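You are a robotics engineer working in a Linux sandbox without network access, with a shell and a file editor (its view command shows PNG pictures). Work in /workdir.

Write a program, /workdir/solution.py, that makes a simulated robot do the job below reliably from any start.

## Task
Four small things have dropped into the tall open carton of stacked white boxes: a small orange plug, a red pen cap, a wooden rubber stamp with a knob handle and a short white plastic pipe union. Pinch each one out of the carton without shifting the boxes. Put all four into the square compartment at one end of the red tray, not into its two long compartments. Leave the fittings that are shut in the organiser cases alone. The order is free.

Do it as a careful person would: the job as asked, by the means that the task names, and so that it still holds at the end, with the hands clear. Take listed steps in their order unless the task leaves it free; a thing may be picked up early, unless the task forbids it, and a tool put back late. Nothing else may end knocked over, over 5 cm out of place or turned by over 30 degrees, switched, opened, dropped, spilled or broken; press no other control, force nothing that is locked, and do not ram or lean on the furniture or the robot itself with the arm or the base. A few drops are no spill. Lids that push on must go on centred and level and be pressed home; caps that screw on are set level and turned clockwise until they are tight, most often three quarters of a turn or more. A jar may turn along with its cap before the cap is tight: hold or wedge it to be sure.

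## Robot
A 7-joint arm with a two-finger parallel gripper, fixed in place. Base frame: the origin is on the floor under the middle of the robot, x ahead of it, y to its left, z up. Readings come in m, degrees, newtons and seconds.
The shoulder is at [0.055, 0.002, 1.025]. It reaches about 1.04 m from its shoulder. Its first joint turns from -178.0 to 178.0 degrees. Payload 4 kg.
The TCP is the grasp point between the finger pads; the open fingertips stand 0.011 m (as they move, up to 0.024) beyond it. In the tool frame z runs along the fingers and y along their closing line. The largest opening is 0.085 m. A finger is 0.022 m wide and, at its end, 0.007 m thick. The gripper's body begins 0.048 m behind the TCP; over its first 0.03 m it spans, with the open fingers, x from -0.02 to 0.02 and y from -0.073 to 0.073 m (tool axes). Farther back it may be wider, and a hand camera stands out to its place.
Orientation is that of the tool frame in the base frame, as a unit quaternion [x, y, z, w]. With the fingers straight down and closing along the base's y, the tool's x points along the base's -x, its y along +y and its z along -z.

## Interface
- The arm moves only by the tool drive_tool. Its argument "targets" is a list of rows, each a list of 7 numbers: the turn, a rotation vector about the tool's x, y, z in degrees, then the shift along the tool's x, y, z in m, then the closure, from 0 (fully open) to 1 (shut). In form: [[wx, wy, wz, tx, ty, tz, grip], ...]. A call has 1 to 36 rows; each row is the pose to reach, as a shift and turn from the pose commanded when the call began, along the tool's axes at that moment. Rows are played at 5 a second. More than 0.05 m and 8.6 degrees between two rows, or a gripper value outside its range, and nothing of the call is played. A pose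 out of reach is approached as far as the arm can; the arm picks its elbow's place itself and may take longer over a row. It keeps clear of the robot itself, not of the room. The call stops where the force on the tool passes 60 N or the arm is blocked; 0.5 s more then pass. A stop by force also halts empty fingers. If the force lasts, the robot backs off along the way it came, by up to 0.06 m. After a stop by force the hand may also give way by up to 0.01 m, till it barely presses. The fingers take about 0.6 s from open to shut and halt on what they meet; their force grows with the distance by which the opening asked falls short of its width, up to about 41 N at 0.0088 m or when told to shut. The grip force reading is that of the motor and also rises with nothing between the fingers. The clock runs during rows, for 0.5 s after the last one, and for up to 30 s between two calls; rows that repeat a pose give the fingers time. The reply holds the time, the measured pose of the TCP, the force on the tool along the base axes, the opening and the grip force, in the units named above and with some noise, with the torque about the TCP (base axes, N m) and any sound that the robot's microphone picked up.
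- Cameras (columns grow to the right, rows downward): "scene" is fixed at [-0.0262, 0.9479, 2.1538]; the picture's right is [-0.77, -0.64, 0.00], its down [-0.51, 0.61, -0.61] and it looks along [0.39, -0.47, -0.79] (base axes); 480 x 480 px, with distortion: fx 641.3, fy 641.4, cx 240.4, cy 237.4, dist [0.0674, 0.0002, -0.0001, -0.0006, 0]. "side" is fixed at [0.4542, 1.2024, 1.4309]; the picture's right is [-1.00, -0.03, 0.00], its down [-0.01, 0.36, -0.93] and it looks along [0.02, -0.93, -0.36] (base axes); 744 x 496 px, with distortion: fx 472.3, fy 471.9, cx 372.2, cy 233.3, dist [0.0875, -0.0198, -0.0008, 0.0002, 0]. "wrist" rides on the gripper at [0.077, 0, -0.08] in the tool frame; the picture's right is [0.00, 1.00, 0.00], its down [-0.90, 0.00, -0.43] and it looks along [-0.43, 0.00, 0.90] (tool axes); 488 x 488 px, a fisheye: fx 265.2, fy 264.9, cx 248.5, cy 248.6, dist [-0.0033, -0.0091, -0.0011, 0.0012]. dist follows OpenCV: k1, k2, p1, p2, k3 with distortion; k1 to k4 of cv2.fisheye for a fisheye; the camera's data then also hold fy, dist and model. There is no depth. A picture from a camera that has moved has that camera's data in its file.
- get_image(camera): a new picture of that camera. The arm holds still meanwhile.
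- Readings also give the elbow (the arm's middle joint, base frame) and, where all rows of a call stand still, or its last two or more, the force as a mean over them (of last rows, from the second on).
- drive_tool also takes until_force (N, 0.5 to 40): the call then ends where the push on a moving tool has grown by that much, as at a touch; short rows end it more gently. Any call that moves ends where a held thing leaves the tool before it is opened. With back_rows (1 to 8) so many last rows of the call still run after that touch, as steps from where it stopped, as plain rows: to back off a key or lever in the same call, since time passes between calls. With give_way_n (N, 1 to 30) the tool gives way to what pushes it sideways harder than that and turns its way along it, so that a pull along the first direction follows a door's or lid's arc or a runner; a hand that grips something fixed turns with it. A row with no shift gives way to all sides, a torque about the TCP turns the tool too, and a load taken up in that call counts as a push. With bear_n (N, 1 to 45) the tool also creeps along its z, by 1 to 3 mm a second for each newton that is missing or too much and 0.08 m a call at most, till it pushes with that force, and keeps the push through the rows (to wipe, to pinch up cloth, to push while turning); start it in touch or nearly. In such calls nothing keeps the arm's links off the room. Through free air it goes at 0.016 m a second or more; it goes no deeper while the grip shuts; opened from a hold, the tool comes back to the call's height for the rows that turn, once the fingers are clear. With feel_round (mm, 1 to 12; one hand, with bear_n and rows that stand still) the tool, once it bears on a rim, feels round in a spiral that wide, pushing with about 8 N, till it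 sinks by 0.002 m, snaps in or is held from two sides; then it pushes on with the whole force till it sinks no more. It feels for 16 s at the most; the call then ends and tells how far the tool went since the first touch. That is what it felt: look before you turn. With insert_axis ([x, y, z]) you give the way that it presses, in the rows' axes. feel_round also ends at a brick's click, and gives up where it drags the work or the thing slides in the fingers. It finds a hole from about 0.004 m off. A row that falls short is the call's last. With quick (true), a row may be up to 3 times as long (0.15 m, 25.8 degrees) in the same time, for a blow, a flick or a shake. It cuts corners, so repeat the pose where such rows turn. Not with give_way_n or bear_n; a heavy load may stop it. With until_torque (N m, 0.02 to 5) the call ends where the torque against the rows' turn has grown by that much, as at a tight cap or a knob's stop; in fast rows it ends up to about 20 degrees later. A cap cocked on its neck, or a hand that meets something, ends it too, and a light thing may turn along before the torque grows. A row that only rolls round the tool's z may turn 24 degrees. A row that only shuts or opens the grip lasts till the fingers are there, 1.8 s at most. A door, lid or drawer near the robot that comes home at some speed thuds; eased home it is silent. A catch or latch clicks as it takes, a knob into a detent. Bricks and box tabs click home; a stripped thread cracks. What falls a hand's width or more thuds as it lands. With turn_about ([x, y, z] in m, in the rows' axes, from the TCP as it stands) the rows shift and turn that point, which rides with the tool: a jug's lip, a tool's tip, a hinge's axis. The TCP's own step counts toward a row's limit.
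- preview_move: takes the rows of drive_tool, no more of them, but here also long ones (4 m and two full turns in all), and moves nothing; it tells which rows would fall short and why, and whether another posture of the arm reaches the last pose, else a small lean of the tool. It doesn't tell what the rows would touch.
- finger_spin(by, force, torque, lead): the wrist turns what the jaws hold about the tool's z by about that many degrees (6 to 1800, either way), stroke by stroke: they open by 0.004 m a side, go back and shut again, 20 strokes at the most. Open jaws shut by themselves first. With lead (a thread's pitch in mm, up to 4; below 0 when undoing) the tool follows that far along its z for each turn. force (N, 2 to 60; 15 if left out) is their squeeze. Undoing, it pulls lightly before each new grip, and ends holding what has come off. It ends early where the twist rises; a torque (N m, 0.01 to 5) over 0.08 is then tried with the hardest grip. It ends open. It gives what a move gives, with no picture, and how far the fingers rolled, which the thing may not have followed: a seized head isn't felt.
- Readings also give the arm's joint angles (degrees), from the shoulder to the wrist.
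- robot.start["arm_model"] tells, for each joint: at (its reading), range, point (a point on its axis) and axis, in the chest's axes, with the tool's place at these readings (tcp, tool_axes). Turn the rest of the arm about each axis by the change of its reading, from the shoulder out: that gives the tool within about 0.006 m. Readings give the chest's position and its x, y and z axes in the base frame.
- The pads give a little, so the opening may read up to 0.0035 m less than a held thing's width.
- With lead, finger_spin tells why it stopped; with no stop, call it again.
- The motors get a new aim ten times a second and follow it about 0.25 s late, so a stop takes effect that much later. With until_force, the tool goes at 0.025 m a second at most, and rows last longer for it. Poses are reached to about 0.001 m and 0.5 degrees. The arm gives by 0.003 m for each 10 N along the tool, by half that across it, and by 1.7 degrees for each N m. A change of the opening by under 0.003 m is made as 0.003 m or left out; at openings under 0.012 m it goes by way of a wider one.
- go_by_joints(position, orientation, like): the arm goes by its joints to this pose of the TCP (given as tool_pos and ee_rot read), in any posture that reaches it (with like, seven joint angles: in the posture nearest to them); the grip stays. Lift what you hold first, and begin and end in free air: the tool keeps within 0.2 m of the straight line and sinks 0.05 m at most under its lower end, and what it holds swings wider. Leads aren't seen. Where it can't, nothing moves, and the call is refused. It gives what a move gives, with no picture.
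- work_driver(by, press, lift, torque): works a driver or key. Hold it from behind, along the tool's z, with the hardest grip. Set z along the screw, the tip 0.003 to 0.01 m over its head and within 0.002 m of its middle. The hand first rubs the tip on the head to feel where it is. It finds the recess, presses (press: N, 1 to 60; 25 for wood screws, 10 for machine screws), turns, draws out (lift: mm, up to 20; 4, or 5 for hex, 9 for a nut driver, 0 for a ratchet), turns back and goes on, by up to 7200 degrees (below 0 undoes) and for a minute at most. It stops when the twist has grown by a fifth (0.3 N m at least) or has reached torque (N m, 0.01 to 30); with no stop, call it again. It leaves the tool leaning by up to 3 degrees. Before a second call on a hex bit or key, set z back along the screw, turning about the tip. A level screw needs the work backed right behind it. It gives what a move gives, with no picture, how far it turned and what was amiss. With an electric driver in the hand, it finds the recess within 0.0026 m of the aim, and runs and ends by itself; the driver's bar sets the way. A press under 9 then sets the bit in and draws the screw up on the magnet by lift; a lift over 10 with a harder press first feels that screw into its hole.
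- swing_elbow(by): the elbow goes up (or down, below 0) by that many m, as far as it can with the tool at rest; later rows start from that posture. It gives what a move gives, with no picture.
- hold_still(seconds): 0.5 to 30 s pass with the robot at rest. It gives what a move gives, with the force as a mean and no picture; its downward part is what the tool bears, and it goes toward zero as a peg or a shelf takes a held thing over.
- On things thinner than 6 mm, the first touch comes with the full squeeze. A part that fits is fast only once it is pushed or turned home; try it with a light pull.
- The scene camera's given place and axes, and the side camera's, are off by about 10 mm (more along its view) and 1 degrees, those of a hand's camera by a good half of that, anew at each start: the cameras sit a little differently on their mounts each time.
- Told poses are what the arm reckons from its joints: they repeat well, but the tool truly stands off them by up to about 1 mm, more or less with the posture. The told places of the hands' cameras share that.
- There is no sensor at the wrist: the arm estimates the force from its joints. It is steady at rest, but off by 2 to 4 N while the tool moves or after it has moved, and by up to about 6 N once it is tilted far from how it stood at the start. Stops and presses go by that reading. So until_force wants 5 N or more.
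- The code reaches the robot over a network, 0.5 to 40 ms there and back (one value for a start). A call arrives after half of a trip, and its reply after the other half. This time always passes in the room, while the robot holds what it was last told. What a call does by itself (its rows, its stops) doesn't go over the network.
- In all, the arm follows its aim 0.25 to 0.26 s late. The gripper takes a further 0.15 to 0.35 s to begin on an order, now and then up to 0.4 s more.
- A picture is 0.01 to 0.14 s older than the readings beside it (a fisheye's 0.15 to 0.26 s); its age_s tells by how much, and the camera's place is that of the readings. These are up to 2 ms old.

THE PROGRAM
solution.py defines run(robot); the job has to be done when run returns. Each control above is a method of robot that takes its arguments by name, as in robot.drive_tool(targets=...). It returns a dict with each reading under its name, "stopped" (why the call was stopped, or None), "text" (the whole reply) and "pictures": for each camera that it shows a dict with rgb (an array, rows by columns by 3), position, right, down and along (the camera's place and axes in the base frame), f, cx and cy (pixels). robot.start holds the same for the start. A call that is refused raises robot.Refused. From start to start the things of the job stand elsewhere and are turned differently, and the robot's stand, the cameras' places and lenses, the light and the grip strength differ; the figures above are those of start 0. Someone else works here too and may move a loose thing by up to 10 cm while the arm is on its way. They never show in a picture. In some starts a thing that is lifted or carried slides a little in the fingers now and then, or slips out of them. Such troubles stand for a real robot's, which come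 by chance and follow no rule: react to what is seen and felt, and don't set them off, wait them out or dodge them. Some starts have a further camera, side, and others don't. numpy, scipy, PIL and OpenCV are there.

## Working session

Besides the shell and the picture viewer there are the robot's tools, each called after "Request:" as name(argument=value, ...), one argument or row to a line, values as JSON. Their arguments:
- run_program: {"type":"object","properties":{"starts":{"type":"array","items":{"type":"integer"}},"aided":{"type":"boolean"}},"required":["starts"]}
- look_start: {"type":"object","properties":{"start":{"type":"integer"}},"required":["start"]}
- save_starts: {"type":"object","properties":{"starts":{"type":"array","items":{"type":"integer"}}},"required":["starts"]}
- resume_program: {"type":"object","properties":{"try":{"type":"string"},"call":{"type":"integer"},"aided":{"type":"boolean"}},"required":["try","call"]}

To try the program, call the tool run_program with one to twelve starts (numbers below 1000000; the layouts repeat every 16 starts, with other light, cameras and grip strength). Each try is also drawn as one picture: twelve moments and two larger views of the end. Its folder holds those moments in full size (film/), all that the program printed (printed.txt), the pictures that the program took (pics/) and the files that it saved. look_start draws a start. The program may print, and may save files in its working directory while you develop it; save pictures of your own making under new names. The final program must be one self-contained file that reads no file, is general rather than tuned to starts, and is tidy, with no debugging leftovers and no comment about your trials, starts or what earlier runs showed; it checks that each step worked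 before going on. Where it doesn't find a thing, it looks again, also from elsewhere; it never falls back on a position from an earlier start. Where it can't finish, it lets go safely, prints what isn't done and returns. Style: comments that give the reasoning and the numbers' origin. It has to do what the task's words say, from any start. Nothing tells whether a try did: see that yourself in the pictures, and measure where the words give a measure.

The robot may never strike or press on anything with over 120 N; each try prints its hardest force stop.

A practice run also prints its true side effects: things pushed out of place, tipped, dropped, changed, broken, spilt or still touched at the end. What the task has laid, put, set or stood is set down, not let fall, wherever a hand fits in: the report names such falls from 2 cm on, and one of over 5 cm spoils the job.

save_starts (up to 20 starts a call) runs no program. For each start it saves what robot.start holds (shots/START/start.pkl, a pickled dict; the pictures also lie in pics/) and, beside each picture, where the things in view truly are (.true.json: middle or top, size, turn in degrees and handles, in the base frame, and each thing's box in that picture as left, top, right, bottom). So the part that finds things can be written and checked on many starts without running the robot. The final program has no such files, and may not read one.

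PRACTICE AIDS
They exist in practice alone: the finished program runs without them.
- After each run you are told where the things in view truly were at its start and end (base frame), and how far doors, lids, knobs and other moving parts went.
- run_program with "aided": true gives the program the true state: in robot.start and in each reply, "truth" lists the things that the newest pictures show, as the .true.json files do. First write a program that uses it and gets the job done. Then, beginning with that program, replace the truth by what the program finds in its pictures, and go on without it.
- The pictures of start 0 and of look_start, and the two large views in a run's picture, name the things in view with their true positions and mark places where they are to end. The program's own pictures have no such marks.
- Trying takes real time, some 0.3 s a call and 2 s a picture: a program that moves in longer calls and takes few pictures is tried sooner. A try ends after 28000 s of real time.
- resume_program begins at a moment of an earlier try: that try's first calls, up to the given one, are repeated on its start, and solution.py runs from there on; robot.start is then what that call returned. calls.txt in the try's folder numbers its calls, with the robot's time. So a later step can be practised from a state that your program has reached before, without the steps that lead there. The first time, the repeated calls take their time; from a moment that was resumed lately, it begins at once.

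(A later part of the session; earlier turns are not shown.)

```bash
cd /workdir; sed -n 100,165p src/4_plan.py; cat src/5_see.py
```

```text
        poses = self.arm.within_reach(start.p + share * (goal.p - start.p), lean0 + share * (lean1 - lean0),
                                      twist0 + share[:, 0] * (twist1 - twist0))
        if poses is None:
            return None
        axes = np.concatenate([start.R[None], poses.R])
        jumps = Rotation.from_matrix(np.swapaxes(axes[:-1], 1, 2) @ axes[1:]).magnitude()
        return poses if jumps.max() < 7 * DEG else None

    def room_along(self, poses, points, solids, far):
        """Clearance of the hand, what it holds, and the forearm (a 50 mm tube, with 15 mm for the elbow's drift)."""
        _, elbow, wrist = self.arm.posture(poses)
        forearm = wrist[:, None] + np.linspace(0.1, 1, 10)[:, None] * (elbow - wrist)[:, None]
        return min(clearance(solids, poses, points, far).min(), distance_to(solids, forearm, far + 0.065).min() - 0.065)

    def route(self, start, goal, points, solids):
        """Legs from start to goal: straight if that is clear, else up, across and down, stepping aside if need be."""
        ends = self.room_along(stacked([start, goal]), points, solids, 0.025)
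        top = max(start.p[2], goal.p[2])
        asides = [np.zeros(3)] + [np.append(r * bearing(a), rise) for r, rise, a in
                                  grid([0.02, 0.04, 0.08], [0, 0.04, 0.08], np.arange(12) * 30 * DEG)]
        checked = {}

        def clear_leg(a, b, need):
            key = (a.p.tobytes(), a.R.tobytes(), b.p.tobytes(), b.R.tobytes())
            if key not in checked:
                poses = self.leg(a, b)
                checked[key] = poses, -1 if poses is None else self.room_along(poses, points, solids, 0.025)
            return checked[key][0] if checked[key][1] >= need else None

        def way_up(end, z, need, downward):
            for x, y, knee in end.p + asides:
                corners = self.arm.within_reach(np.array([[x, y, knee], [x, y, z]]), *self.arm.lean_and_twist(end))
                if corners is None or knee > z:
                    continue
                pairs = [(b, a) if downward else (a, b) for a, b in ((end, corners[0]), (corners[0], corners[1]))
                         if np.linalg.norm(a.p - b.p) > 0.002]
                if all(clear_leg(a, b, need) for a, b in pairs):
                    return [clear_leg(a, b, need) for a, b in (pairs[::-1] if downward else pairs)], corners[1]
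            return None, None

        for wish in (0.02, 0.012, 0.006):
            need = np.clip(ends - 0.001, 0.001, wish)
            straight = clear_leg(start, goal, need)
            if straight is not None:
                return [straight]
            for z in np.arange(top, max(top, self.world.carton.p[2] + 0.2) + 0.01, 0.025):
                rise, first = way_up(start, z, need, False)
                fall, last = way_up(goal, z, need, True)
                across = None if rise is None or fall is None else clear_leg(first, last, need)
                if across is not None:
                    return rise + [across] + fall
        raise NoWay("no clear way for the hand")

    def vantages(self, target, count, height, spread, points):
        """Poses at one height that show a target from sides as different as can be, in a short order."""
        arm, world = self.arm, self.world
        x, y, roll = grid(*[np.linspace(-spread, spread, 11)] * 2, np.array([-35, 0, 35]) * DEG).T
        p = np.c_[target[0] + x, target[1] + y, np.full(len(x), height)]
        twist, toward = arm.azimuth(p) + roll, -np.c_[x, y]
        # The camera looks back at the fingers by 25 degrees, and the target belongs a little over the picture's middle.
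        lean = 0.7 * unit(toward) * np.arctan2(np.hypot(x, y), height + 0.1 - target[2])[:, None] + 18 * DEG * bearing(twist)
        tools, good = arm.leaned(p, lean, twist)
        eyes = tools.out([CAMERA_ON_TOOL])[:, 0]
        sight = np.einsum("nji,nj->ni", tools.R, unit(target - eyes))
        backward, sideways = np.arctan2(-sight[:, 0], sight[:, 2]), np.arcsin(sight[:, 1])
        good &= (backward > -8 * DEG) & (backward < 36 * DEG) & (np.abs(sideways) < 30 * DEG) & (np.hypot(x, y) <= spread)


# --------------------------------------------------------------------------------------------------- pictures

BINS = 12       # of an edge's direction in a picture, 15 degrees each

# Ranges of hue and saturation, wide enough for the cameras' colour casts and for the tray's red glow.
RED, CARDBOARD = (-10, 16, 0.5, 1), (14, 48, 0.25, 1)
COLOURS = {PLUG: (5, 32, 0.55, 1), CAP: (-12, 12, 0.5, 1), STAMP: (14, 46, 0.3, 0.85), UNION: (-180, 180, 0, 0.55)}


def to_hsv(rgb):
    """Hue in degrees (red is 0), saturation and brightness."""
    hsv = cv2.cvtColor(cv2.GaussianBlur(rgb.astype(np.float32), (0, 0), 1.0), cv2.COLOR_RGB2HSV)
    hsv[..., 0] = (hsv[..., 0] + 180) % 360 - 180
    return hsv


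def coloured(hsv, colour):
    return ((hsv[..., 0] >= colour[0]) & (hsv[..., 0] <= colour[1])
            & (hsv[..., 1] >= colour[2]) & (hsv[..., 1] <= colour[3]))


class View:
    """One picture of the hand's camera, a fisheye."""

    def __init__(self, picture, tool, opening, mount):
        self.picture, self.rgb, self.tool, self.opening = picture, picture["rgb"], tool, opening
        axes = np.column_stack([picture["right"], picture["down"], picture["along"]])
        self.told = Frame(np.array(picture["position"], float), Rotation.from_matrix(axes).as_matrix())
        self.focal, self.centre = np.array([picture["f"], picture["fy"]]), np.array([picture["cx"], picture["cy"]])
        self.lens = np.array(picture["dist"][:4], float)
        self.hsv = to_hsv(self.rgb)[..., :2].astype(np.float16)
        self.remount(mount)

    def remount(self, mount):
        """Correct the camera's told frame, and mark the pixels that show neither the hand nor the lens's dark rim."""
        self.frame = self.told @ mount
        self.free = np.zeros(self.rgb.shape[:2], np.uint8)
        cv2.circle(self.free, self.centre.round().astype(int), int(self.focal[0]), 1, -1)
        for part in hand_parts(self.opening):
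            cv2.fillConvexPoly(self.free, cv2.convexHull(self.project(self.tool.out(part)).round().astype(np.int32)), 0)
        self.free = cv2.erode(self.free, np.ones((7, 7)), borderValue=0)

    def project(self, points):
        x, y, z = np.moveaxis(self.frame.into(points), -1, 0).astype(np.float32)
        k, off_axis = self.lens.astype(np.float32), np.sqrt(x * x + y * y) + np.float32(1e-9)
        angle = np.minimum(np.arctan2(off_axis, z), 1.5)
        square = angle * angle
        scale = angle * (1 + square * (k[0] + square * (k[1] + square * (k[2] + square * k[3])))) / off_axis
        return np.stack([x * scale, y * scale], -1) * self.focal.astype(np.float32) + self.centre.astype(np.float32)

    def own_rays(self, pixels):
        """Directions in the camera's axes."""
        bent = (np.asarray(pixels, float) - self.centre) / self.focal
        angles = np.linspace(0, 1.5, 600)
        angle = np.interp(np.linalg.norm(bent, axis=-1), angles * np.polyval([*self.lens[::-1], 1], angles ** 2), angles)
        return np.concatenate([unit(bent) * np.sin(angle)[..., None], np.cos(angle)[..., None]], -1)

    def rays(self, pixels):
        return self.own_rays(pixels) @ self.frame.R.T

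    def cells(self, pixels):
        """Row and column of each pixel; those outside the picture get its border, which is never free."""
        return tuple(np.clip(pixels[..., 1 - i] + 0.5, 0, self.free.shape[i] - 1).astype(np.int32) for i in (0, 1))

    def sees(self, points, solids):
        return (self.free[self.cells(self.project(points))] > 0) & ~hidden(solids, self.frame.p, points)

    def shows(self, points, colour):
        return coloured(self.hsv[self.cells(self.project(points))], colour)

    @cached_property
    def features(self):
        """SIFT features well away from the hand, whose place in the picture isn't known before the calibration."""
        points, descriptors = cv2.SIFT_create(1200, contrastThreshold=0.015).detectAndCompute(
            cv2.cvtColor(self.rgb, cv2.COLOR_RGB2GRAY), cv2.erode(self.free, np.ones((41, 41))))
        # OpenCV's SIFT doubles the picture first, which shifts its points by a quarter pixel.
        return self.own_rays(np.array([point.pt for point in points]).reshape(-1, 2) - 0.25), descriptors

    @cached_property
    def edges(self):
        """Thin edges to a fraction of a pixel: their places, normals and strengths (0 to 1)."""
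        # Grain grows with the root of the light, so this scale treats shade and sun alike.
        image = cv2.GaussianBlur(self.rgb.astype(np.float32), (0, 0), 0.9)
        light = np.sqrt(cv2.GaussianBlur(image, (0, 0), 8) + 40)
        gx, gy = cv2.Sobel(image, -1, 1, 0) / light, cv2.Sobel(image, -1, 0, 1) / light
        xx, yy, xy = (gx * gx).sum(2), (gy * gy).sum(2), 2 * (gx * gy).sum(2)
        normal, size = bearing(np.arctan2(xy, xx - yy) / 2), np.sqrt(xx + yy + np.hypot(xx - yy, xy))
        size /= np.percentile(size[self.free > 0], 25)
        steps = (normal * np.minimum(size * 30, 30000)[..., None]).astype(np.int16)
        on_edge = cv2.Canny(steps[..., 0], steps[..., 1], 45, 90, L2gradient=True) > 0
        places, normal, peak = np.argwhere(on_edge)[:, ::-1], normal[on_edge], size[on_edge]
        before, after = (ndimage.map_coordinates(size, (places + s * normal).T[::-1], order=1) for s in (-1, 1))
        shift = np.clip((before - after) / (2 * (before + after - 2 * peak) - 1e-9), -0.6, 0.6)
        return (places + normal * shift[:, None]).astype(np.float32), normal, np.minimum(peak / 5, 1)

    @lru_cache(maxsize=12)
    def edge_tables(self):
        """For each bin of direction and each pixel: the nearest edge within 20 degrees, and how dense such edges are.

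        They take 6 MB, so they are kept for no more views than one fit uses.
        """
        places, normals, strengths = self.edges
        nearest, density = [], []
        for wanted in bearing(np.arange(BINS) * np.pi / BINS):
            alike = np.flatnonzero(np.abs(normals @ wanted) > np.cos(20 * DEG))
            index, weight = np.zeros(self.free.shape, np.int32), np.zeros(self.free.shape, np.float32)
            index[self.cells(places[alike])], weight[self.cells(places[alike])] = alike, strengths[alike]
            labels = cv2.distanceTransformWithLabels((weight == 0).astype(np.uint8), cv2.DIST_L2, 5,
                                                     labelType=cv2.DIST_LABEL_PIXEL)[1]
            nearest.append(np.append(0, index[weight > 0])[labels].astype(np.uint16))
            density.append(cv2.GaussianBlur(weight, (0, 0), 8)[::4, ::4].copy())
        return np.array(nearest), np.array(density)

    def across(self, points, tangents):
        """The normals, in the picture, of edges that run along these tangents."""
        along = unit(self.project(points + 0.001 * tangents) - self.project(points))
        return np.stack([along[..., 1], -along[..., 0]], -1)

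    def match(self, pixels, normals, scale):
        """For each expected edge: the offset of the nearest like one, its fit (0 to 1), and the fit by chance."""
        (places, _, strengths), (nearest, density) = self.edges, self.edge_tables()
        bins = np.round(np.arctan2(normals[..., 1], normals[..., 0]) * BINS / np.pi).astype(np.int32) % BINS
        rows, columns = self.cells(pixels)
        index, free = nearest[bins, rows, columns], self.free[rows, columns]
        dx, dy = places[index, 0] - pixels[..., 0], places[index, 1] - pixels[..., 1]
        offset, aside = dx * normals[..., 0] + dy * normals[..., 1], dx * normals[..., 1] - dy * normals[..., 0]
        fit = strengths[index] * np.exp(-(offset / scale) ** 2 / 2 - (aside / (scale + 1)) ** 2 / 2)
        chance = 1 - np.exp(-np.float32(2.5 * scale) * density[bins, rows // 4, columns // 4])
        return offset, fit * free, chance * free


def calibrate(views):
    """The camera's true frame in its told one, and the points in the room that the views agree on.

    The arm's poses are good to a millimetre, so the mount is the one correction that makes the rays through
    matching features meet. Turning the hand between the views tells its shift from that of the room.
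    """
    matcher, pairs = cv2.BFMatcher(), []
    for (i, first), (j, second) in itertools.combinations(enumerate(views), 2):
        apart = np.linalg.norm(first.told.p - second.told.p)
        if apart > 0.015 and min(len(first.features[0]), len(second.features[0])) > 2:
            pairs += [(i, best.queryIdx, j, best.trainIdx)
                      for best, next_best in matcher.knnMatch(first.features[1], second.features[1], k=2)
                      if best.distance < 0.7 * next_best.distance]
    if len(pairs) < 60:
        raise Trouble("too few features to calibrate the camera")
    i, a, j, b = np.array(pairs).T
    offsets = np.cumsum([0] + [len(view.features[0]) for view in views])
    a, b, rays = a + offsets[i], b + offsets[j], np.vstack([view.features[0] for view in views])
    told, owner = stacked([view.told for view in views]), np.repeat(np.arange(len(views)), np.diff(offsets))

    def lines(x):
        cameras = told @ Frame(x[3:], turn(x[:3]))
        return cameras.p[owner], np.einsum("nij,nj->ni", cameras.R[owner], rays)

    def misses(x):
        eyes, directions = lines(x)
        first, second = (np.cross(eyes[b] - eyes[a], directions[k]) for k in (a, b))
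        angles = (first * directions[b]).sum(1) / np.sqrt((first ** 2 + second ** 2).sum(1) + 1e-12)
        return angles * views[0].focal[0]

    def costs(x, pixels):
        # Misses of more than some pixels count ever less. The last six terms keep the mount near its told place
        # (1 degree, 10 mm), the more firmly the fewer views there are to fix it.
        miss = misses(x)
        return np.append(np.sign(miss) * pixels * np.sqrt(np.log1p((miss / pixels) ** 2)),
                         40 / len(views) ** 2 * x / np.repeat([DEG, 0.01], 3))

    x = np.zeros(6)
    for pixels in (2, 0.3):
        x = least_squares(costs, x, args=(pixels,), x_scale=0.01).x

    # A point counts if one feature meets its matches in two other views there, at a usable angle.
    eyes, directions = lines(x)
    base, cosine = eyes[b] - eyes[a], (directions[a] * directions[b]).sum(1)
    depth = (base * (directions[a] - cosine[:, None] * directions[b])).sum(1) / (1 - cosine ** 2 + 1e-12)
    good = (np.abs(misses(x)) < 0.7) & (cosine < np.cos(8 * DEG)) & (depth > 0.1) & (depth < 1)
    points = (eyes[a] + depth[:, None] * directions[a])[good]
    repeated = cKDTree(points).query(points, k=3)[0][:, 2] < 0.004
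    return Frame(x[3:], turn(x[:3])), points[repeated]


# ------------------------------------------------------------------------------------------ fitting the models

@dataclass(frozen=True, eq=False)
class Outline:
    """Short pieces of a model's possible edges, each with the normals of the two faces that meet there."""
    points: np.ndarray
    tangents: np.ndarray
    faces: np.ndarray
    solids: list            # which hide parts of it

    def __add__(self, other):
        return Outline(np.vstack([self.points, other.points]), np.vstack([self.tangents, other.tangents]),
                       np.vstack([self.faces, other.faces]), self.solids + other.solids)

    def seen_from(self, eye, frame):
        """Points and tangents of the pieces that show: the silhouette, and sharp creases turned to the eye."""
        sight = unit(frame.into(eye) - self.points)
        facing = np.einsum("nkj,nj->nk", self.faces, sight) > 0
        sharp = (self.faces[:, 0] * self.faces[:, 1]).sum(1) < 0.6
        shown = np.flatnonzero(np.where(sharp, facing.any(1), facing[:, 0] != facing[:, 1])
                               & (np.abs((self.tangents * sight).sum(1)) < 0.95))
        shown = shown[~hidden(self.solids, frame.into(eye), self.points[shown])]
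        return frame.out(self.points[shown]), self.tangents[shown] @ frame.R.T


def straight_edge(start, end, faces, step):
    start, end = np.array(start, float), np.array(end, float)
    count = max(1, round(np.linalg.norm(end - start) / step))
    return Outline(start + (np.arange(count)[:, None] + 0.5) / count * (end - start),
                   np.tile(unit(end - start), (count, 1)), np.tile(np.array(faces, float), (count, 1, 1)), [])


def joined(outlines):
    return sum(outlines[1:], outlines[0])


def box_outline(solid, step):
    edges = []
    for axis, first, second in itertools.product(range(3), (-1, 1), (-1, 1)):
        along, faces = solid.frame.R[:, axis] * solid.half[axis], np.roll(solid.frame.R.T, -axis, 0)[1:] * [[first], [second]]
        middle = solid.frame.p + np.roll(solid.half, -axis)[1:] @ faces
        edges.append(straight_edge(middle - along, middle + along, faces, step))
    return replace(joined(edges), solids=[solid.shrunk(0.0005)])


@lru_cache(maxsize=None)
def thing_outline(kind):
    """Lines along its sides every 7.5 degrees, a ring at each bend of its profile, and its base; pieces of 3 mm."""
    profile = np.array(((0, kind.profile[0][1]),) + kind.profile + ((kind.bore, kind.height),)
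                       + ((kind.bore, kind.height - 0.01),) * int(kind.bore > 0))
    if kind is UNION:
        profile = np.vstack([[[kind.bore, 0.01], [kind.bore, 0]], profile[1:]])
    normals = unit(np.diff(profile, axis=0))[:, ::-1] * [1, -1]
    parts = []

    def around(pair, angle):
        return np.append(pair[0] * bearing(angle), pair[1])

    for (low, high), normal in zip(zip(profile, profile[1:]), normals):
        if high[1] > low[1]:
            parts += [straight_edge(around(low, a), around(high, a), [around(normal, a + s * 3.75 * DEG) for s in (-1, 1)],
                                    0.003) for a in np.arange(48) * 7.5 * DEG]
    for (radius, z), below, above in zip(profile[1:], normals, normals[1:]):
        if below[0] * above[1] > below[1] * above[0] and not (kind.base and z == kind.base[2]):
            angles = np.linspace(0, 2 * np.pi, round(2 * np.pi * radius / 0.003), endpoint=False)
            parts.append(Outline(np.array([around((radius, z), a) for a in angles]),
                                 np.array([around((1, 0), a + np.pi / 2) for a in angles]),
                                 np.array([[around(below, a), around(above, a)] for a in angles]), []))
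    if kind.base:
        parts.append(box_outline(kind.solids[-1], 0.003))
    cores = [block([-min(r0, r1)] * 2 + [z0], [min(r0, r1)] * 2 + [z1], round=True).shrunk(0.0005)
             for (r0, z0), (r1, z1) in zip(kind.profile, kind.profile[1:]) if z1 > z0]
    outline = joined(parts)
    return replace(outline, solids=outline.solids + cores)


def showing(outline, frame, view, solids):
    points, tangents = outline.seen_from(view.frame.p, frame)
    seen = view.sees(points, solids)
    return points[seen], tangents[seen]


def agreement(outline, frame, views, solids, scale=1.0):
    """The share of an outline's showing pieces that lie on edges beyond chance, and how many show."""
    total, count = 0.0, 0
    for view in views:
        points, tangents = showing(outline, frame, view, solids)
        _, fit, chance = view.match(view.project(points), view.across(points, tangents), scale)
        total, count = total + (fit - chance).sum(), count + len(points)
    return total / (count + 10), count


# What a fit may change: turns about x, y, z, then shifts along them.
ON_FLOOR, UPRIGHT, FREE = [2, 3, 4], [2, 3, 4, 5], [0, 1, 2, 3, 4, 5]


def refine(outline, frame, views, solids, freedom, scales=(3, 2, 1.4, 1)):
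    """Move a model till its edges lie on those of the pictures (least squares, heeding ever nearer edges only)."""
    for scale in scales:
        pieces = [[frame.inverse.out(points), tangents @ frame.R]
                  for points, tangents in (showing(outline, frame, view, solids) for view in views)]
        for _ in range(3):
            pivot = frame.out([outline.points.mean(0)])[0]
            # A little damping (a pixel's worth for 2 degrees or 1 mm) holds what the edges leave open.
            normal, pull = np.diag(np.repeat([1 / (2 * DEG), 1 / 0.001], 3) ** 2), np.zeros(6)
            for view, (points, tangents) in zip(views, pieces):
                points, tangents = frame.out(points), tangents @ frame.R.T
                pixels, normals = view.project(points), view.across(points, tangents)
                offset, fit, _ = view.match(pixels, normals, scale)
                sideways = unit(np.cross(points - view.frame.p, tangents))
                gain = ((view.project(points + 0.001 * sideways) - pixels) * normals).sum(1) / 0.001
                rows = gain[:, None] * np.c_[np.cross(points - pivot, sideways), sideways]
                normal, pull = normal + (rows.T * fit) @ rows, pull + (rows.T * fit) @ offset
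            step = np.zeros(6)
            step[freedom] = np.linalg.solve(normal[np.ix_(freedom, freedom)], pull[freedom])
            frame = Frame(pivot + step[3:] + turn(step[:3]) @ (frame.p - pivot), turn(step[:3]) @ frame.R)
    return frame
```

```bash
cd /workdir; cat src/6_find.py
```

```text
# -------------------------------------------------------------------------------------------- finding the models

def largest_red_patch(rgb):
    """Its middle pixel and its area."""
    hsv = to_hsv(rgb)
    _, _, stats, middles = cv2.connectedComponentsWithStats((coloured(hsv, RED) & (hsv[..., 2] > 25)).astype(np.uint8))
    areas = np.append(0, stats[1:, cv2.CC_STAT_AREA])
    return middles[areas.argmax()], areas.max()


class LevelEdges:
    """Votes of several views for level edges in the room. Only at an edge's true height do they fall together.

    A vote is a complex number with twice the edge's bearing as its angle, so that chance crossings cancel.
    """

    def __init__(self, views, blur, colour=None):
        self.views, self.fields, self.sightings = views, [], []
        for view in views:
            places, normals, strengths = view.edges
            keep = view.free
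            if colour:
                keep = keep * cv2.dilate(coloured(view.hsv, colour).astype(np.uint8), np.ones((5, 5)))
            kept = keep[view.cells(places)] > 0
            places, normals, strengths, rays = places[kept], normals[kept], strengths[kept], view.rays(places[kept])
            plane = np.cross(rays, view.rays(places + normals[:, ::-1] * [1, -1]))
            bearings = np.arctan2(plane[:, 0], -plane[:, 1])
            # The field has twice the picture's size, is scaled so that a clean edge peaks at 1, and is kept in bytes.
            field = np.zeros((*np.multiply(keep.shape, 2), 2), np.float32)
            np.add.at(field, tuple((2 * places + 1).astype(int).T[::-1]), strengths[:, None] * bearing(2 * bearings))
            field = cv2.GaussianBlur(field, (0, 0), 2 * blur) * np.float32(10 * blur)
            field /= np.maximum(np.linalg.norm(field, axis=2, keepdims=True), 1)
            free = cv2.resize(127 * view.free, None, fx=2, fy=2)
            self.fields.append(np.dstack([(128.5 + 127 * field).astype(np.uint8), free]))
            self.sightings.append((rays, bearings))

    def points(self, frame, half, heights, step):
        """Give each edge pixel over a rectangle the one height at which the views agree best on a piece through it.

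        Returns rows of x, y, z and bearing in the level frame, the mean vote, and the view's number.
        """
        rows = []
        for number, (view, (rays, bearings)) in enumerate(zip(self.views, self.sightings)):
            rays = rays @ frame.R
            slopes = rays[:, :2] / np.minimum(rays[:, 2:], -0.05)
            eye = frame.into(view.frame.p)
            rows.append(np.c_[eye[:2] - eye[2] * slopes, slopes, bearings - heading_of(frame), np.full(len(rays), number)])
        rows = np.vstack(rows).astype(np.float32)
        rows = rows[np.any([(np.abs(rows[:, :2] + z * rows[:, 2:4]) < half).all(1) for z in heights[::8]], 0)]
        along, turned = bearing(rows[:, 4]), np.exp(-2j * rows[:, 4])
        shape, best, best_z = tuple(int(2 * h / step) for h in half[::-1]), np.zeros(len(rows)), np.zeros(len(rows))
        for z in heights:
            votes = np.pad(self.at(frame @ level_frame([-half[0], -half[1], z]), shape, step), 1)
            cells = (rows[:, :2] + np.float32(z) * rows[:, 2:4] + np.float32(half)) / np.float32(step) + 1.5
            piece = np.clip(cells + np.float32([-6, -3, 0, 3, 6])[:, None, None] * along, 0, shape[::-1]).astype(np.int32)
            vote = (votes[piece[..., 1], piece[..., 0]].mean(0) * turned).real
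            best_z[vote > best], best = z, np.maximum(best, vote)
        return np.c_[rows[:, :2] + best_z[:, None] * rows[:, 2:4], best_z, rows[:, 4], best, rows[:, 5]]

    def at(self, origin, shape, step):
        """The mean vote on a grid (rows along y, columns along x) that begins at a level frame's origin."""
        # Every fourth point is projected; in between, the projection is as good as straight.
        rows, columns = (np.arange(0, n + 3, 4) * step for n in shape)
        coarse = origin.out(grid(rows, columns, [0])[:, [1, 0, 2]]).reshape(len(rows), len(columns), 3)
        total, nothing = np.zeros((*shape, 3), np.int16), (128, 128, 0)
        for view, field in zip(self.views, self.fields):
            pixels = cv2.warpAffine(2 * view.project(coarse) + 0.5, np.eye(2, 3) * 4, shape[::-1])
            total += cv2.remap(field, pixels, None, cv2.INTER_LINEAR, borderValue=nothing)
        total = (total - len(self.views) * np.float32(nothing)) / np.float32(127)
        # One view more than there are keeps a place that few views show from looking sure.
        votes = (total[..., 0] + 1j * total[..., 1]) / (np.maximum(total[..., 2], min(3, len(self.views))) + 1)
        return votes * np.complex64(complex(*origin.R[0, :2]) ** 2)


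def find_rectangles(edges, half, middles, reach):
    """Level rectangles of a known size within reach of any of the middles, best first; steps of 4 mm and 2 degrees."""
    step, rim = 0.004, rim_outline(half, 0.002)
    size = fft.next_fast_len(int(2 * (reach + np.hypot(*half)) / step))
    corners = [level_frame(middle - np.array([size, size, 0]) * step / 2) for middle in middles]
    votes = fft.fft2([edges.at(corner, (size, size), step) for corner in corners])
    best, best_yaw = np.zeros((2, *votes.shape), np.float32)
    for yaw in np.arange(0, np.pi, 2 * DEG):
        (x, y, _), tangents = np.round(rim.points @ yawed(yaw).T / step).astype(int).T, rim.tangents @ yawed(yaw).T
        stencil = np.zeros((size, size), np.complex64)
        np.add.at(stencil, (y, x), (tangents[:, 0] + 1j * tangents[:, 1]) ** 2 / len(x))
        scores = fft.ifft2(fft.fft2(stencil).conj() * votes).real
        best_yaw[scores > best], best = yaw, np.maximum(best, scores)
    best *= np.hypot(*np.indices((size, size)) - size / 2) * step < reach
    peaks = np.argwhere((best == ndimage.maximum_filter(best, (1, 7, 7))) & (best > 0.7 * best.max()))
    return [corners[n] @ level_frame([column * step, row * step, 0], best_yaw[n, row, column])
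            for n, row, column in sorted(peaks, key=lambda peak: -best[tuple(peak)])]


def level_edge(start, end, step):
    """An edge that shows from anywhere above it."""
    return straight_edge(start, end, [UP, -UP], step)


def rim_outline(half, step):
    corners = np.array([[1, 1, 0], [-1, 1, 0], [-1, -1, 0], [1, -1, 0]]) * [*half, 0]
    return joined([level_edge(a, b, step) for a, b in zip(corners, np.roll(corners, 1, 0))])


# Each divider's top shows as two edges, 6 mm apart.
DIVIDER_OUTLINE = joined(
    [level_edge([DIVIDER_X + s, -TRAY_HALF[1], DIVIDER_TOP], [DIVIDER_X + s, DIVIDER_END, DIVIDER_TOP], 0.004)
     for s in (-0.0035, 0.0027)]
    + [level_edge([-TRAY_HALF[0], y, DIVIDER_TOP], [DIVIDER_X, y, DIVIDER_TOP], 0.008) for y in (-0.0045, 0.002)])
TRAY_RIM, CARTON_RIM = (0.183, 0.073), (0.1355, 0.215)
# In its true place the tray's outline agrees by 0.4 to 0.65, and the carton's soft rim by 0.3 to 0.5; elsewhere by 0.15.
TRAY_SURE, CARTON_SURE = 0.3, 0.2
TRAY_OUTLINE, CARTON_OUTLINE = rim_outline(TRAY_RIM, 0.004) + DIVIDER_OUTLINE, rim_outline(CARTON_RIM, 0.004)


def best_fit(outline, frames, views, solids, freedom):
    """Refine each of the frames; returns the one that then agrees best, and how well."""
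    frames = [refine(outline, frame, views, solids, freedom) for frame in frames]
    return max(((frame, agreement(outline, frame, views, solids)[0]) for frame in frames),
               key=lambda item: item[1], default=(None, 0))


def find_tray(views, heights):
    """The rim is sought along the line of sight to the largest red patch; the dividers tell its ends apart."""
    view, (pixel, _) = max(((view, largest_red_patch(view.rgb)) for view in views), key=lambda item: item[1][1])
    ray = view.rays(pixel)
    middles = view.frame.p + ((heights - view.frame.p[2]) / min(ray[2], -0.3))[:, None] * np.append(ray[:2], min(ray[2], -0.3))
    rims = find_rectangles(LevelEdges(views, 1.6, RED), TRAY_RIM, middles, 0.15)[:3]
    tray, fit = best_fit(TRAY_OUTLINE, [rim @ level_frame([0, 0, 0], yaw) for rim in rims for yaw in (0, np.pi)],
                         views, [], UPRIGHT if len(heights) > 1 else ON_FLOOR)
    if fit < TRAY_SURE:
        raise Trouble("the tray isn't in view")
    return tray


def find_carton(views, tray, middle, reach):
    """It stands on the same bench as the tray, which gives the height of its rim."""
    middle = np.append(middle[:2], tray.p[2] + CARTON_HEIGHT - TRAY_HEIGHT)
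    rims = find_rectangles(LevelEdges(views, 1.8, CARDBOARD), CARTON_RIM, [middle], reach)[:6]
    carton, fit = best_fit(CARTON_OUTLINE, rims, views, [], ON_FLOOR)
    if fit < CARTON_SURE:
        raise Trouble("the carton isn't in view")
    return carton


def linked(features):
    """Lists of the rows that hang together by steps shorter than 1."""
    pairs = cKDTree(features).query_pairs(1, output_type="ndarray")
    links = coo_matrix((np.ones(len(pairs)), pairs.T), shape=(len(features),) * 2)
    count, labels = connected_components(links, directed=False)
    return np.split(np.argsort(labels), np.cumsum(np.bincount(labels, minlength=count))[:-1])


def sure_points(rows, step):
    """The edge points with a fair vote and with like ones close round them."""
    rows = rows[rows[:, 4] > 0.3]
    features = np.c_[rows[:, :3] / (2 * step), bearing(2 * rows[:, 3]) / 0.4]
    return rows[cKDTree(features).query_ball_point(features, 1, return_length=True) >= 7]


def block_under(rows, floor, inset=0.0):
    """The block that reaches from a floor up to some edge points, squared to their bearings."""
    frame = level_frame([0, 0, 0], np.angle(np.exp(4j * rows[:, 3]).sum()) / 4)
    low, high = np.percentile(frame.into(rows[:, :3]), [1, 99], axis=0)
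    return block([*low[:2], floor], [*high[:2], np.median(rows[:, 2])]).within(frame).shrunk(inset)


def blocks_under(rows, everything, eyes, floor, step):
    """Blocks under the straight runs of edge points; runs that meet squarely at one height are one box's top."""
    runs = []
    for group in linked(np.c_[rows[:, :2] / (4 * step), rows[:, 2] / (2 * step), bearing(2 * rows[:, 3]) / 0.4]):
        run = rows[group]
        if len(run) < 20 or (np.bincount(run[:, 5].astype(int)) >= 4).sum() < 3:
            continue
        spread, axes = np.linalg.eigh(np.cov(run[:, :2].T))
        run[:, 3] = np.arctan2(axes[1, 1], axes[0, 1])
        if np.ptp(run[:, :2] @ axes[:, 1]) < 14 * step or spread[0] > (1.5 * step) ** 2:
            continue
        # Now and then unrelated edges fall together in mid-air; other edges are then seen right through the block.
        curtain, through = block_under(run, floor, 3 * step), 0
        for number, eye in enumerate(eyes):
            points = everything[everything[:, 5] == number, :3]
            through += curtain.hides(eye, points - 8 * step * unit(points - eye)).sum()
        if through < 0.5 * len(run):
            runs.append(run)
    rows = np.vstack([run[::3] for run in runs] + [np.zeros((0, 6))])
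    return [block_under(rows[group], floor)
            for group in linked(np.c_[rows[:, :2] / (15 * step), rows[:, 2] / (3 * step), bearing(4 * rows[:, 3]) / 0.25])
            if len(group)]


def carton_edges(views, carton):
    """Level edges from 9 cm under the rim to 10 cm over it, in the carton's frame."""
    return sure_points(LevelEdges(views, 0.7).points(carton, np.add(CARTON_HALF, 0.004), np.arange(-0.09, 0.1, 0.0015),
                                                     0.001), 0.001)


def find_fill(rows):
    """The packed boxes' seams, and the line where they meet the walls, make the lowest level that is rich in edges."""
    levels = np.arange(-0.09, 0, 0.0005)
    counts = (np.abs(rows[:, 2] - levels[:, None]) < 0.002).sum(1)
    if counts.max() < 100:
        raise Trouble("the boxes in the carton aren't to be seen")
    first = levels[np.argmax(counts > 0.5 * counts.max())]
    return rows[np.abs(rows[:, 2] - first - 0.001) < 0.004, 2].mean()


def find_boxes(rows, views, world):
    carton, things = world.carton, world.thing_solids()
    floor = world.fill - carton.p[2]
    tops = ((rows[:, 2] > floor + 0.012) & (distance_to(things, carton.out(rows[:, :3]), 0.01) > 0.005)
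            & ((np.abs(rows[:, :2]) < np.subtract(CARTON_HALF, 0.012)).all(1)))
    blocks = blocks_under(rows[tops], rows, [carton.into(view.frame.p) for view in views], floor, 0.001)
    return [solid.within(carton) for solid in blocks]


def find_flaps(views, carton):
    """Each flap is taken to stand out as far as the pictures allow: till its end would cover what isn't cardboard."""
    body, angles, found = block([*np.negative(CARTON_HALF), -CARTON_HEIGHT], [*CARTON_HALF, 0]), np.arange(0, 91, 2) * DEG, []
    for hinge, half in map(flap_hinge, range(4)):
        flaps = carton @ hinge @ Frame(np.zeros(3), turn(np.outer(angles, [0, -1, 0])))
        ends = flaps.out(grid([0], np.linspace(-0.8, 0.8, 9) * half, [-0.9 * FLAP_LENGTH, -0.95 * FLAP_LENGTH])).reshape(-1, 3)
        seen = np.array([view.sees(ends, [body.shrunk(0.003).within(carton)]) for view in views])
        other = seen & ~np.array([view.shows(ends, CARDBOARD) for view in views])
        share = other.sum(0).reshape(len(angles), -1).sum(1) / (seen.sum(0).reshape(len(angles), -1).sum(1) + 10)
        found.append(angles[np.argmax(np.append(np.minimum(share[1:], share[:-1]) > 0.06, True))])
    return found


def propose(kind, rest, spots, views, solids):
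    """Score a resting pose on each of the spots of a floor, in all its turns; returns the best few."""
    outline, middles = thing_outline(kind), spots + rest.out([[0, 0, kind.height / 2]])
    seen = np.array([view.sees(middles, solids) for view in views])
    alike = seen & [view.shows(middles, COLOURS[kind]) for view in views]
    likely = np.flatnonzero(alike.any(0) & (alike.sum(0) >= 0.6 * seen.sum(0)))
    standing = abs(rest.R[2, 2]) > 0.98
    span = (180 if kind.base else 1) if standing else (180 if kind is UNION else 360)
    turns = Frame(np.zeros(3), yawed(np.arange(0, span, 12) * DEG)) @ rest
    scores = np.zeros((len(spots), len(turns.R)))
    # Within a tile of 4 cm the same pieces of the outline show. The five views that show most of it are enough.
    tiles = np.unique(spots[likely] // 0.04, axis=0, return_inverse=True)[1]
    for tile in np.unique(tiles):
        members = likely[tiles == tile]
        centre, chosen = spots[members].mean(0), np.argsort(-seen[:, members].sum(1), kind="stable")[:5]
        for number in chosen[seen[np.ix_(chosen, members)].any(1)]:
            view = views[number]
            scale = max(1.2, 0.002 * view.focal[0] / np.linalg.norm(view.frame.p - centre))
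            for index in range(len(turns.R)):
                points, tangents = outline.seen_from(view.frame.p - centre, turns[index])
                points, tangents = points[::len(points) // 40 + 1], tangents[::len(points) // 40 + 1]
                _, fit, chance = view.match(view.project(spots[members, None] + points),
                                            view.across(centre + points, tangents), scale)
                scores[members, index] += (fit - chance).mean(1) * seen[number, members]
        scores[members] /= seen[np.ix_(chosen, members)].sum(0)[:, None] + 1
    best, found = scores.max(1), []
    while len(found) < 4 and best.max(initial=0) > 0.03:
        spot = best.argmax()
        found.append((best[spot], level_frame(spots[spot]) @ turns[scores[spot].argmax()]))
        best[np.linalg.norm(spots - spots[spot], axis=1) < 0.01] = 0
    return found


SURE = 0.3      # a model in its true place agrees by 0.35 to 0.65, one in a wrong place by 0.25 at most


def judge(kind, frame, views, solids):
    """How well a thing's edges and colour fit at a place. Its core has to show, and mustn't lie inside anything."""
    core = frame.out((kind.points[::5] - [0, 0, kind.height / 2]) * 0.6 + [0, 0, kind.height / 2])
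    if distance_to(solids, core, 0.001).min() < -0.002:
        return 0.0
    seen = np.array([view.sees(core, solids) for view in views])
    alike = seen & [view.shows(core, COLOURS[kind]) for view in views]
    return (agreement(thing_outline(kind), frame, views, solids)[0] * min(1, seen.mean(1).max() / 0.3)
            * min(1, (alike.sum() + 1) / (0.6 * seen.sum() + 1)))


def well_in_view(kind, frame, views, solids):
    """Whether half of a thing's outline would show in one of the views."""
    outline = thing_outline(kind)
    return any(len(showing(outline, frame, view, solids)[0]) > 0.5 * len(outline.seen_from(view.frame.p, frame)[0])
               for view in views)


def settle(kind, frame, views, solids):
    """Refine a thing's place. Only a tour of the carton tells its height better than its floor does, as a rule."""
    outline, freedom = thing_outline(kind), ON_FLOOR if len(views) < 6 else UPRIGHT

    def better(old, start, freedom, scales, by):
        new = refine(outline, start, views, solids, freedom, scales)
        return max(old, (new, judge(kind, new, views, solids)), key=lambda item: item[1] + by * (item is old))

    best = better((frame, -1), frame, freedom, (5, 3, 2, 1.4, 1), 0)
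    if 0.18 < best[1] < 0.45:
        # A thin wall has two edges, and the fit may have taken the one for the other.
        for aside in 0.0025 * bearing(np.arange(4) * np.pi / 2):
            best = better(best, Frame(best[0].p + [*aside, 0], best[0].R), freedom, (1.4, 1), 0.01)
    # What fits poorly may rest on something else, or lean on it.
    for freedom, by in ((UPRIGHT, 0.04), (FREE, 0.06)):
        if 0.12 < best[1] < 0.4 and len(views) >= 3:
            best = better(best, best[0], freedom, (5, 4, 3, 2, 1.4, 1), by)
    return best


def find_thing(kind, spots, views, solids):
    """A thing's best place on one of the spots, and its fit. It is sought lying only if it doesn't clearly stand."""
    best = None, 0
    for rest in kind.rests:
        for _, frame in propose(kind, rest, spots, views, solids):
            if best[1] < 0.45:
                best = max(best, settle(kind, frame, views, solids), key=lambda item: item[1])
        if best[1] > 0.42:
            break
    return best


def find_clutter(points, world, shoulder):
    """A post under each measured point near the tray and the carton that is higher than the tray and not of them."""
    gap = distance_to(world.floors()[1:] + world.fixtures(), points, 0.2)
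    points = points[(points[:, 2] > world.tray.p[2]) & (gap > 0.03) & (gap < 0.18)
                    & (np.abs(world.tray.into(points)[:, :2]) > np.add(TRAY_HALF, 0.02)).any(1)
                    & (np.abs(world.carton.into(points)[:, :2]) > np.add(CARTON_HALF, 0.02)).any(1)
                    & (np.linalg.norm(points[:, :2] - shoulder[:2], axis=1) > 0.2)]
    points = points[np.argsort(-points[:, 2])]
    return [block([x - 0.015, y - 0.015, world.bench], [x + 0.015, y + 0.015, z], round=True)
            for x, y, z in points[np.unique(points[:, :2] // 0.03, axis=0, return_index=True)[1]]]
```

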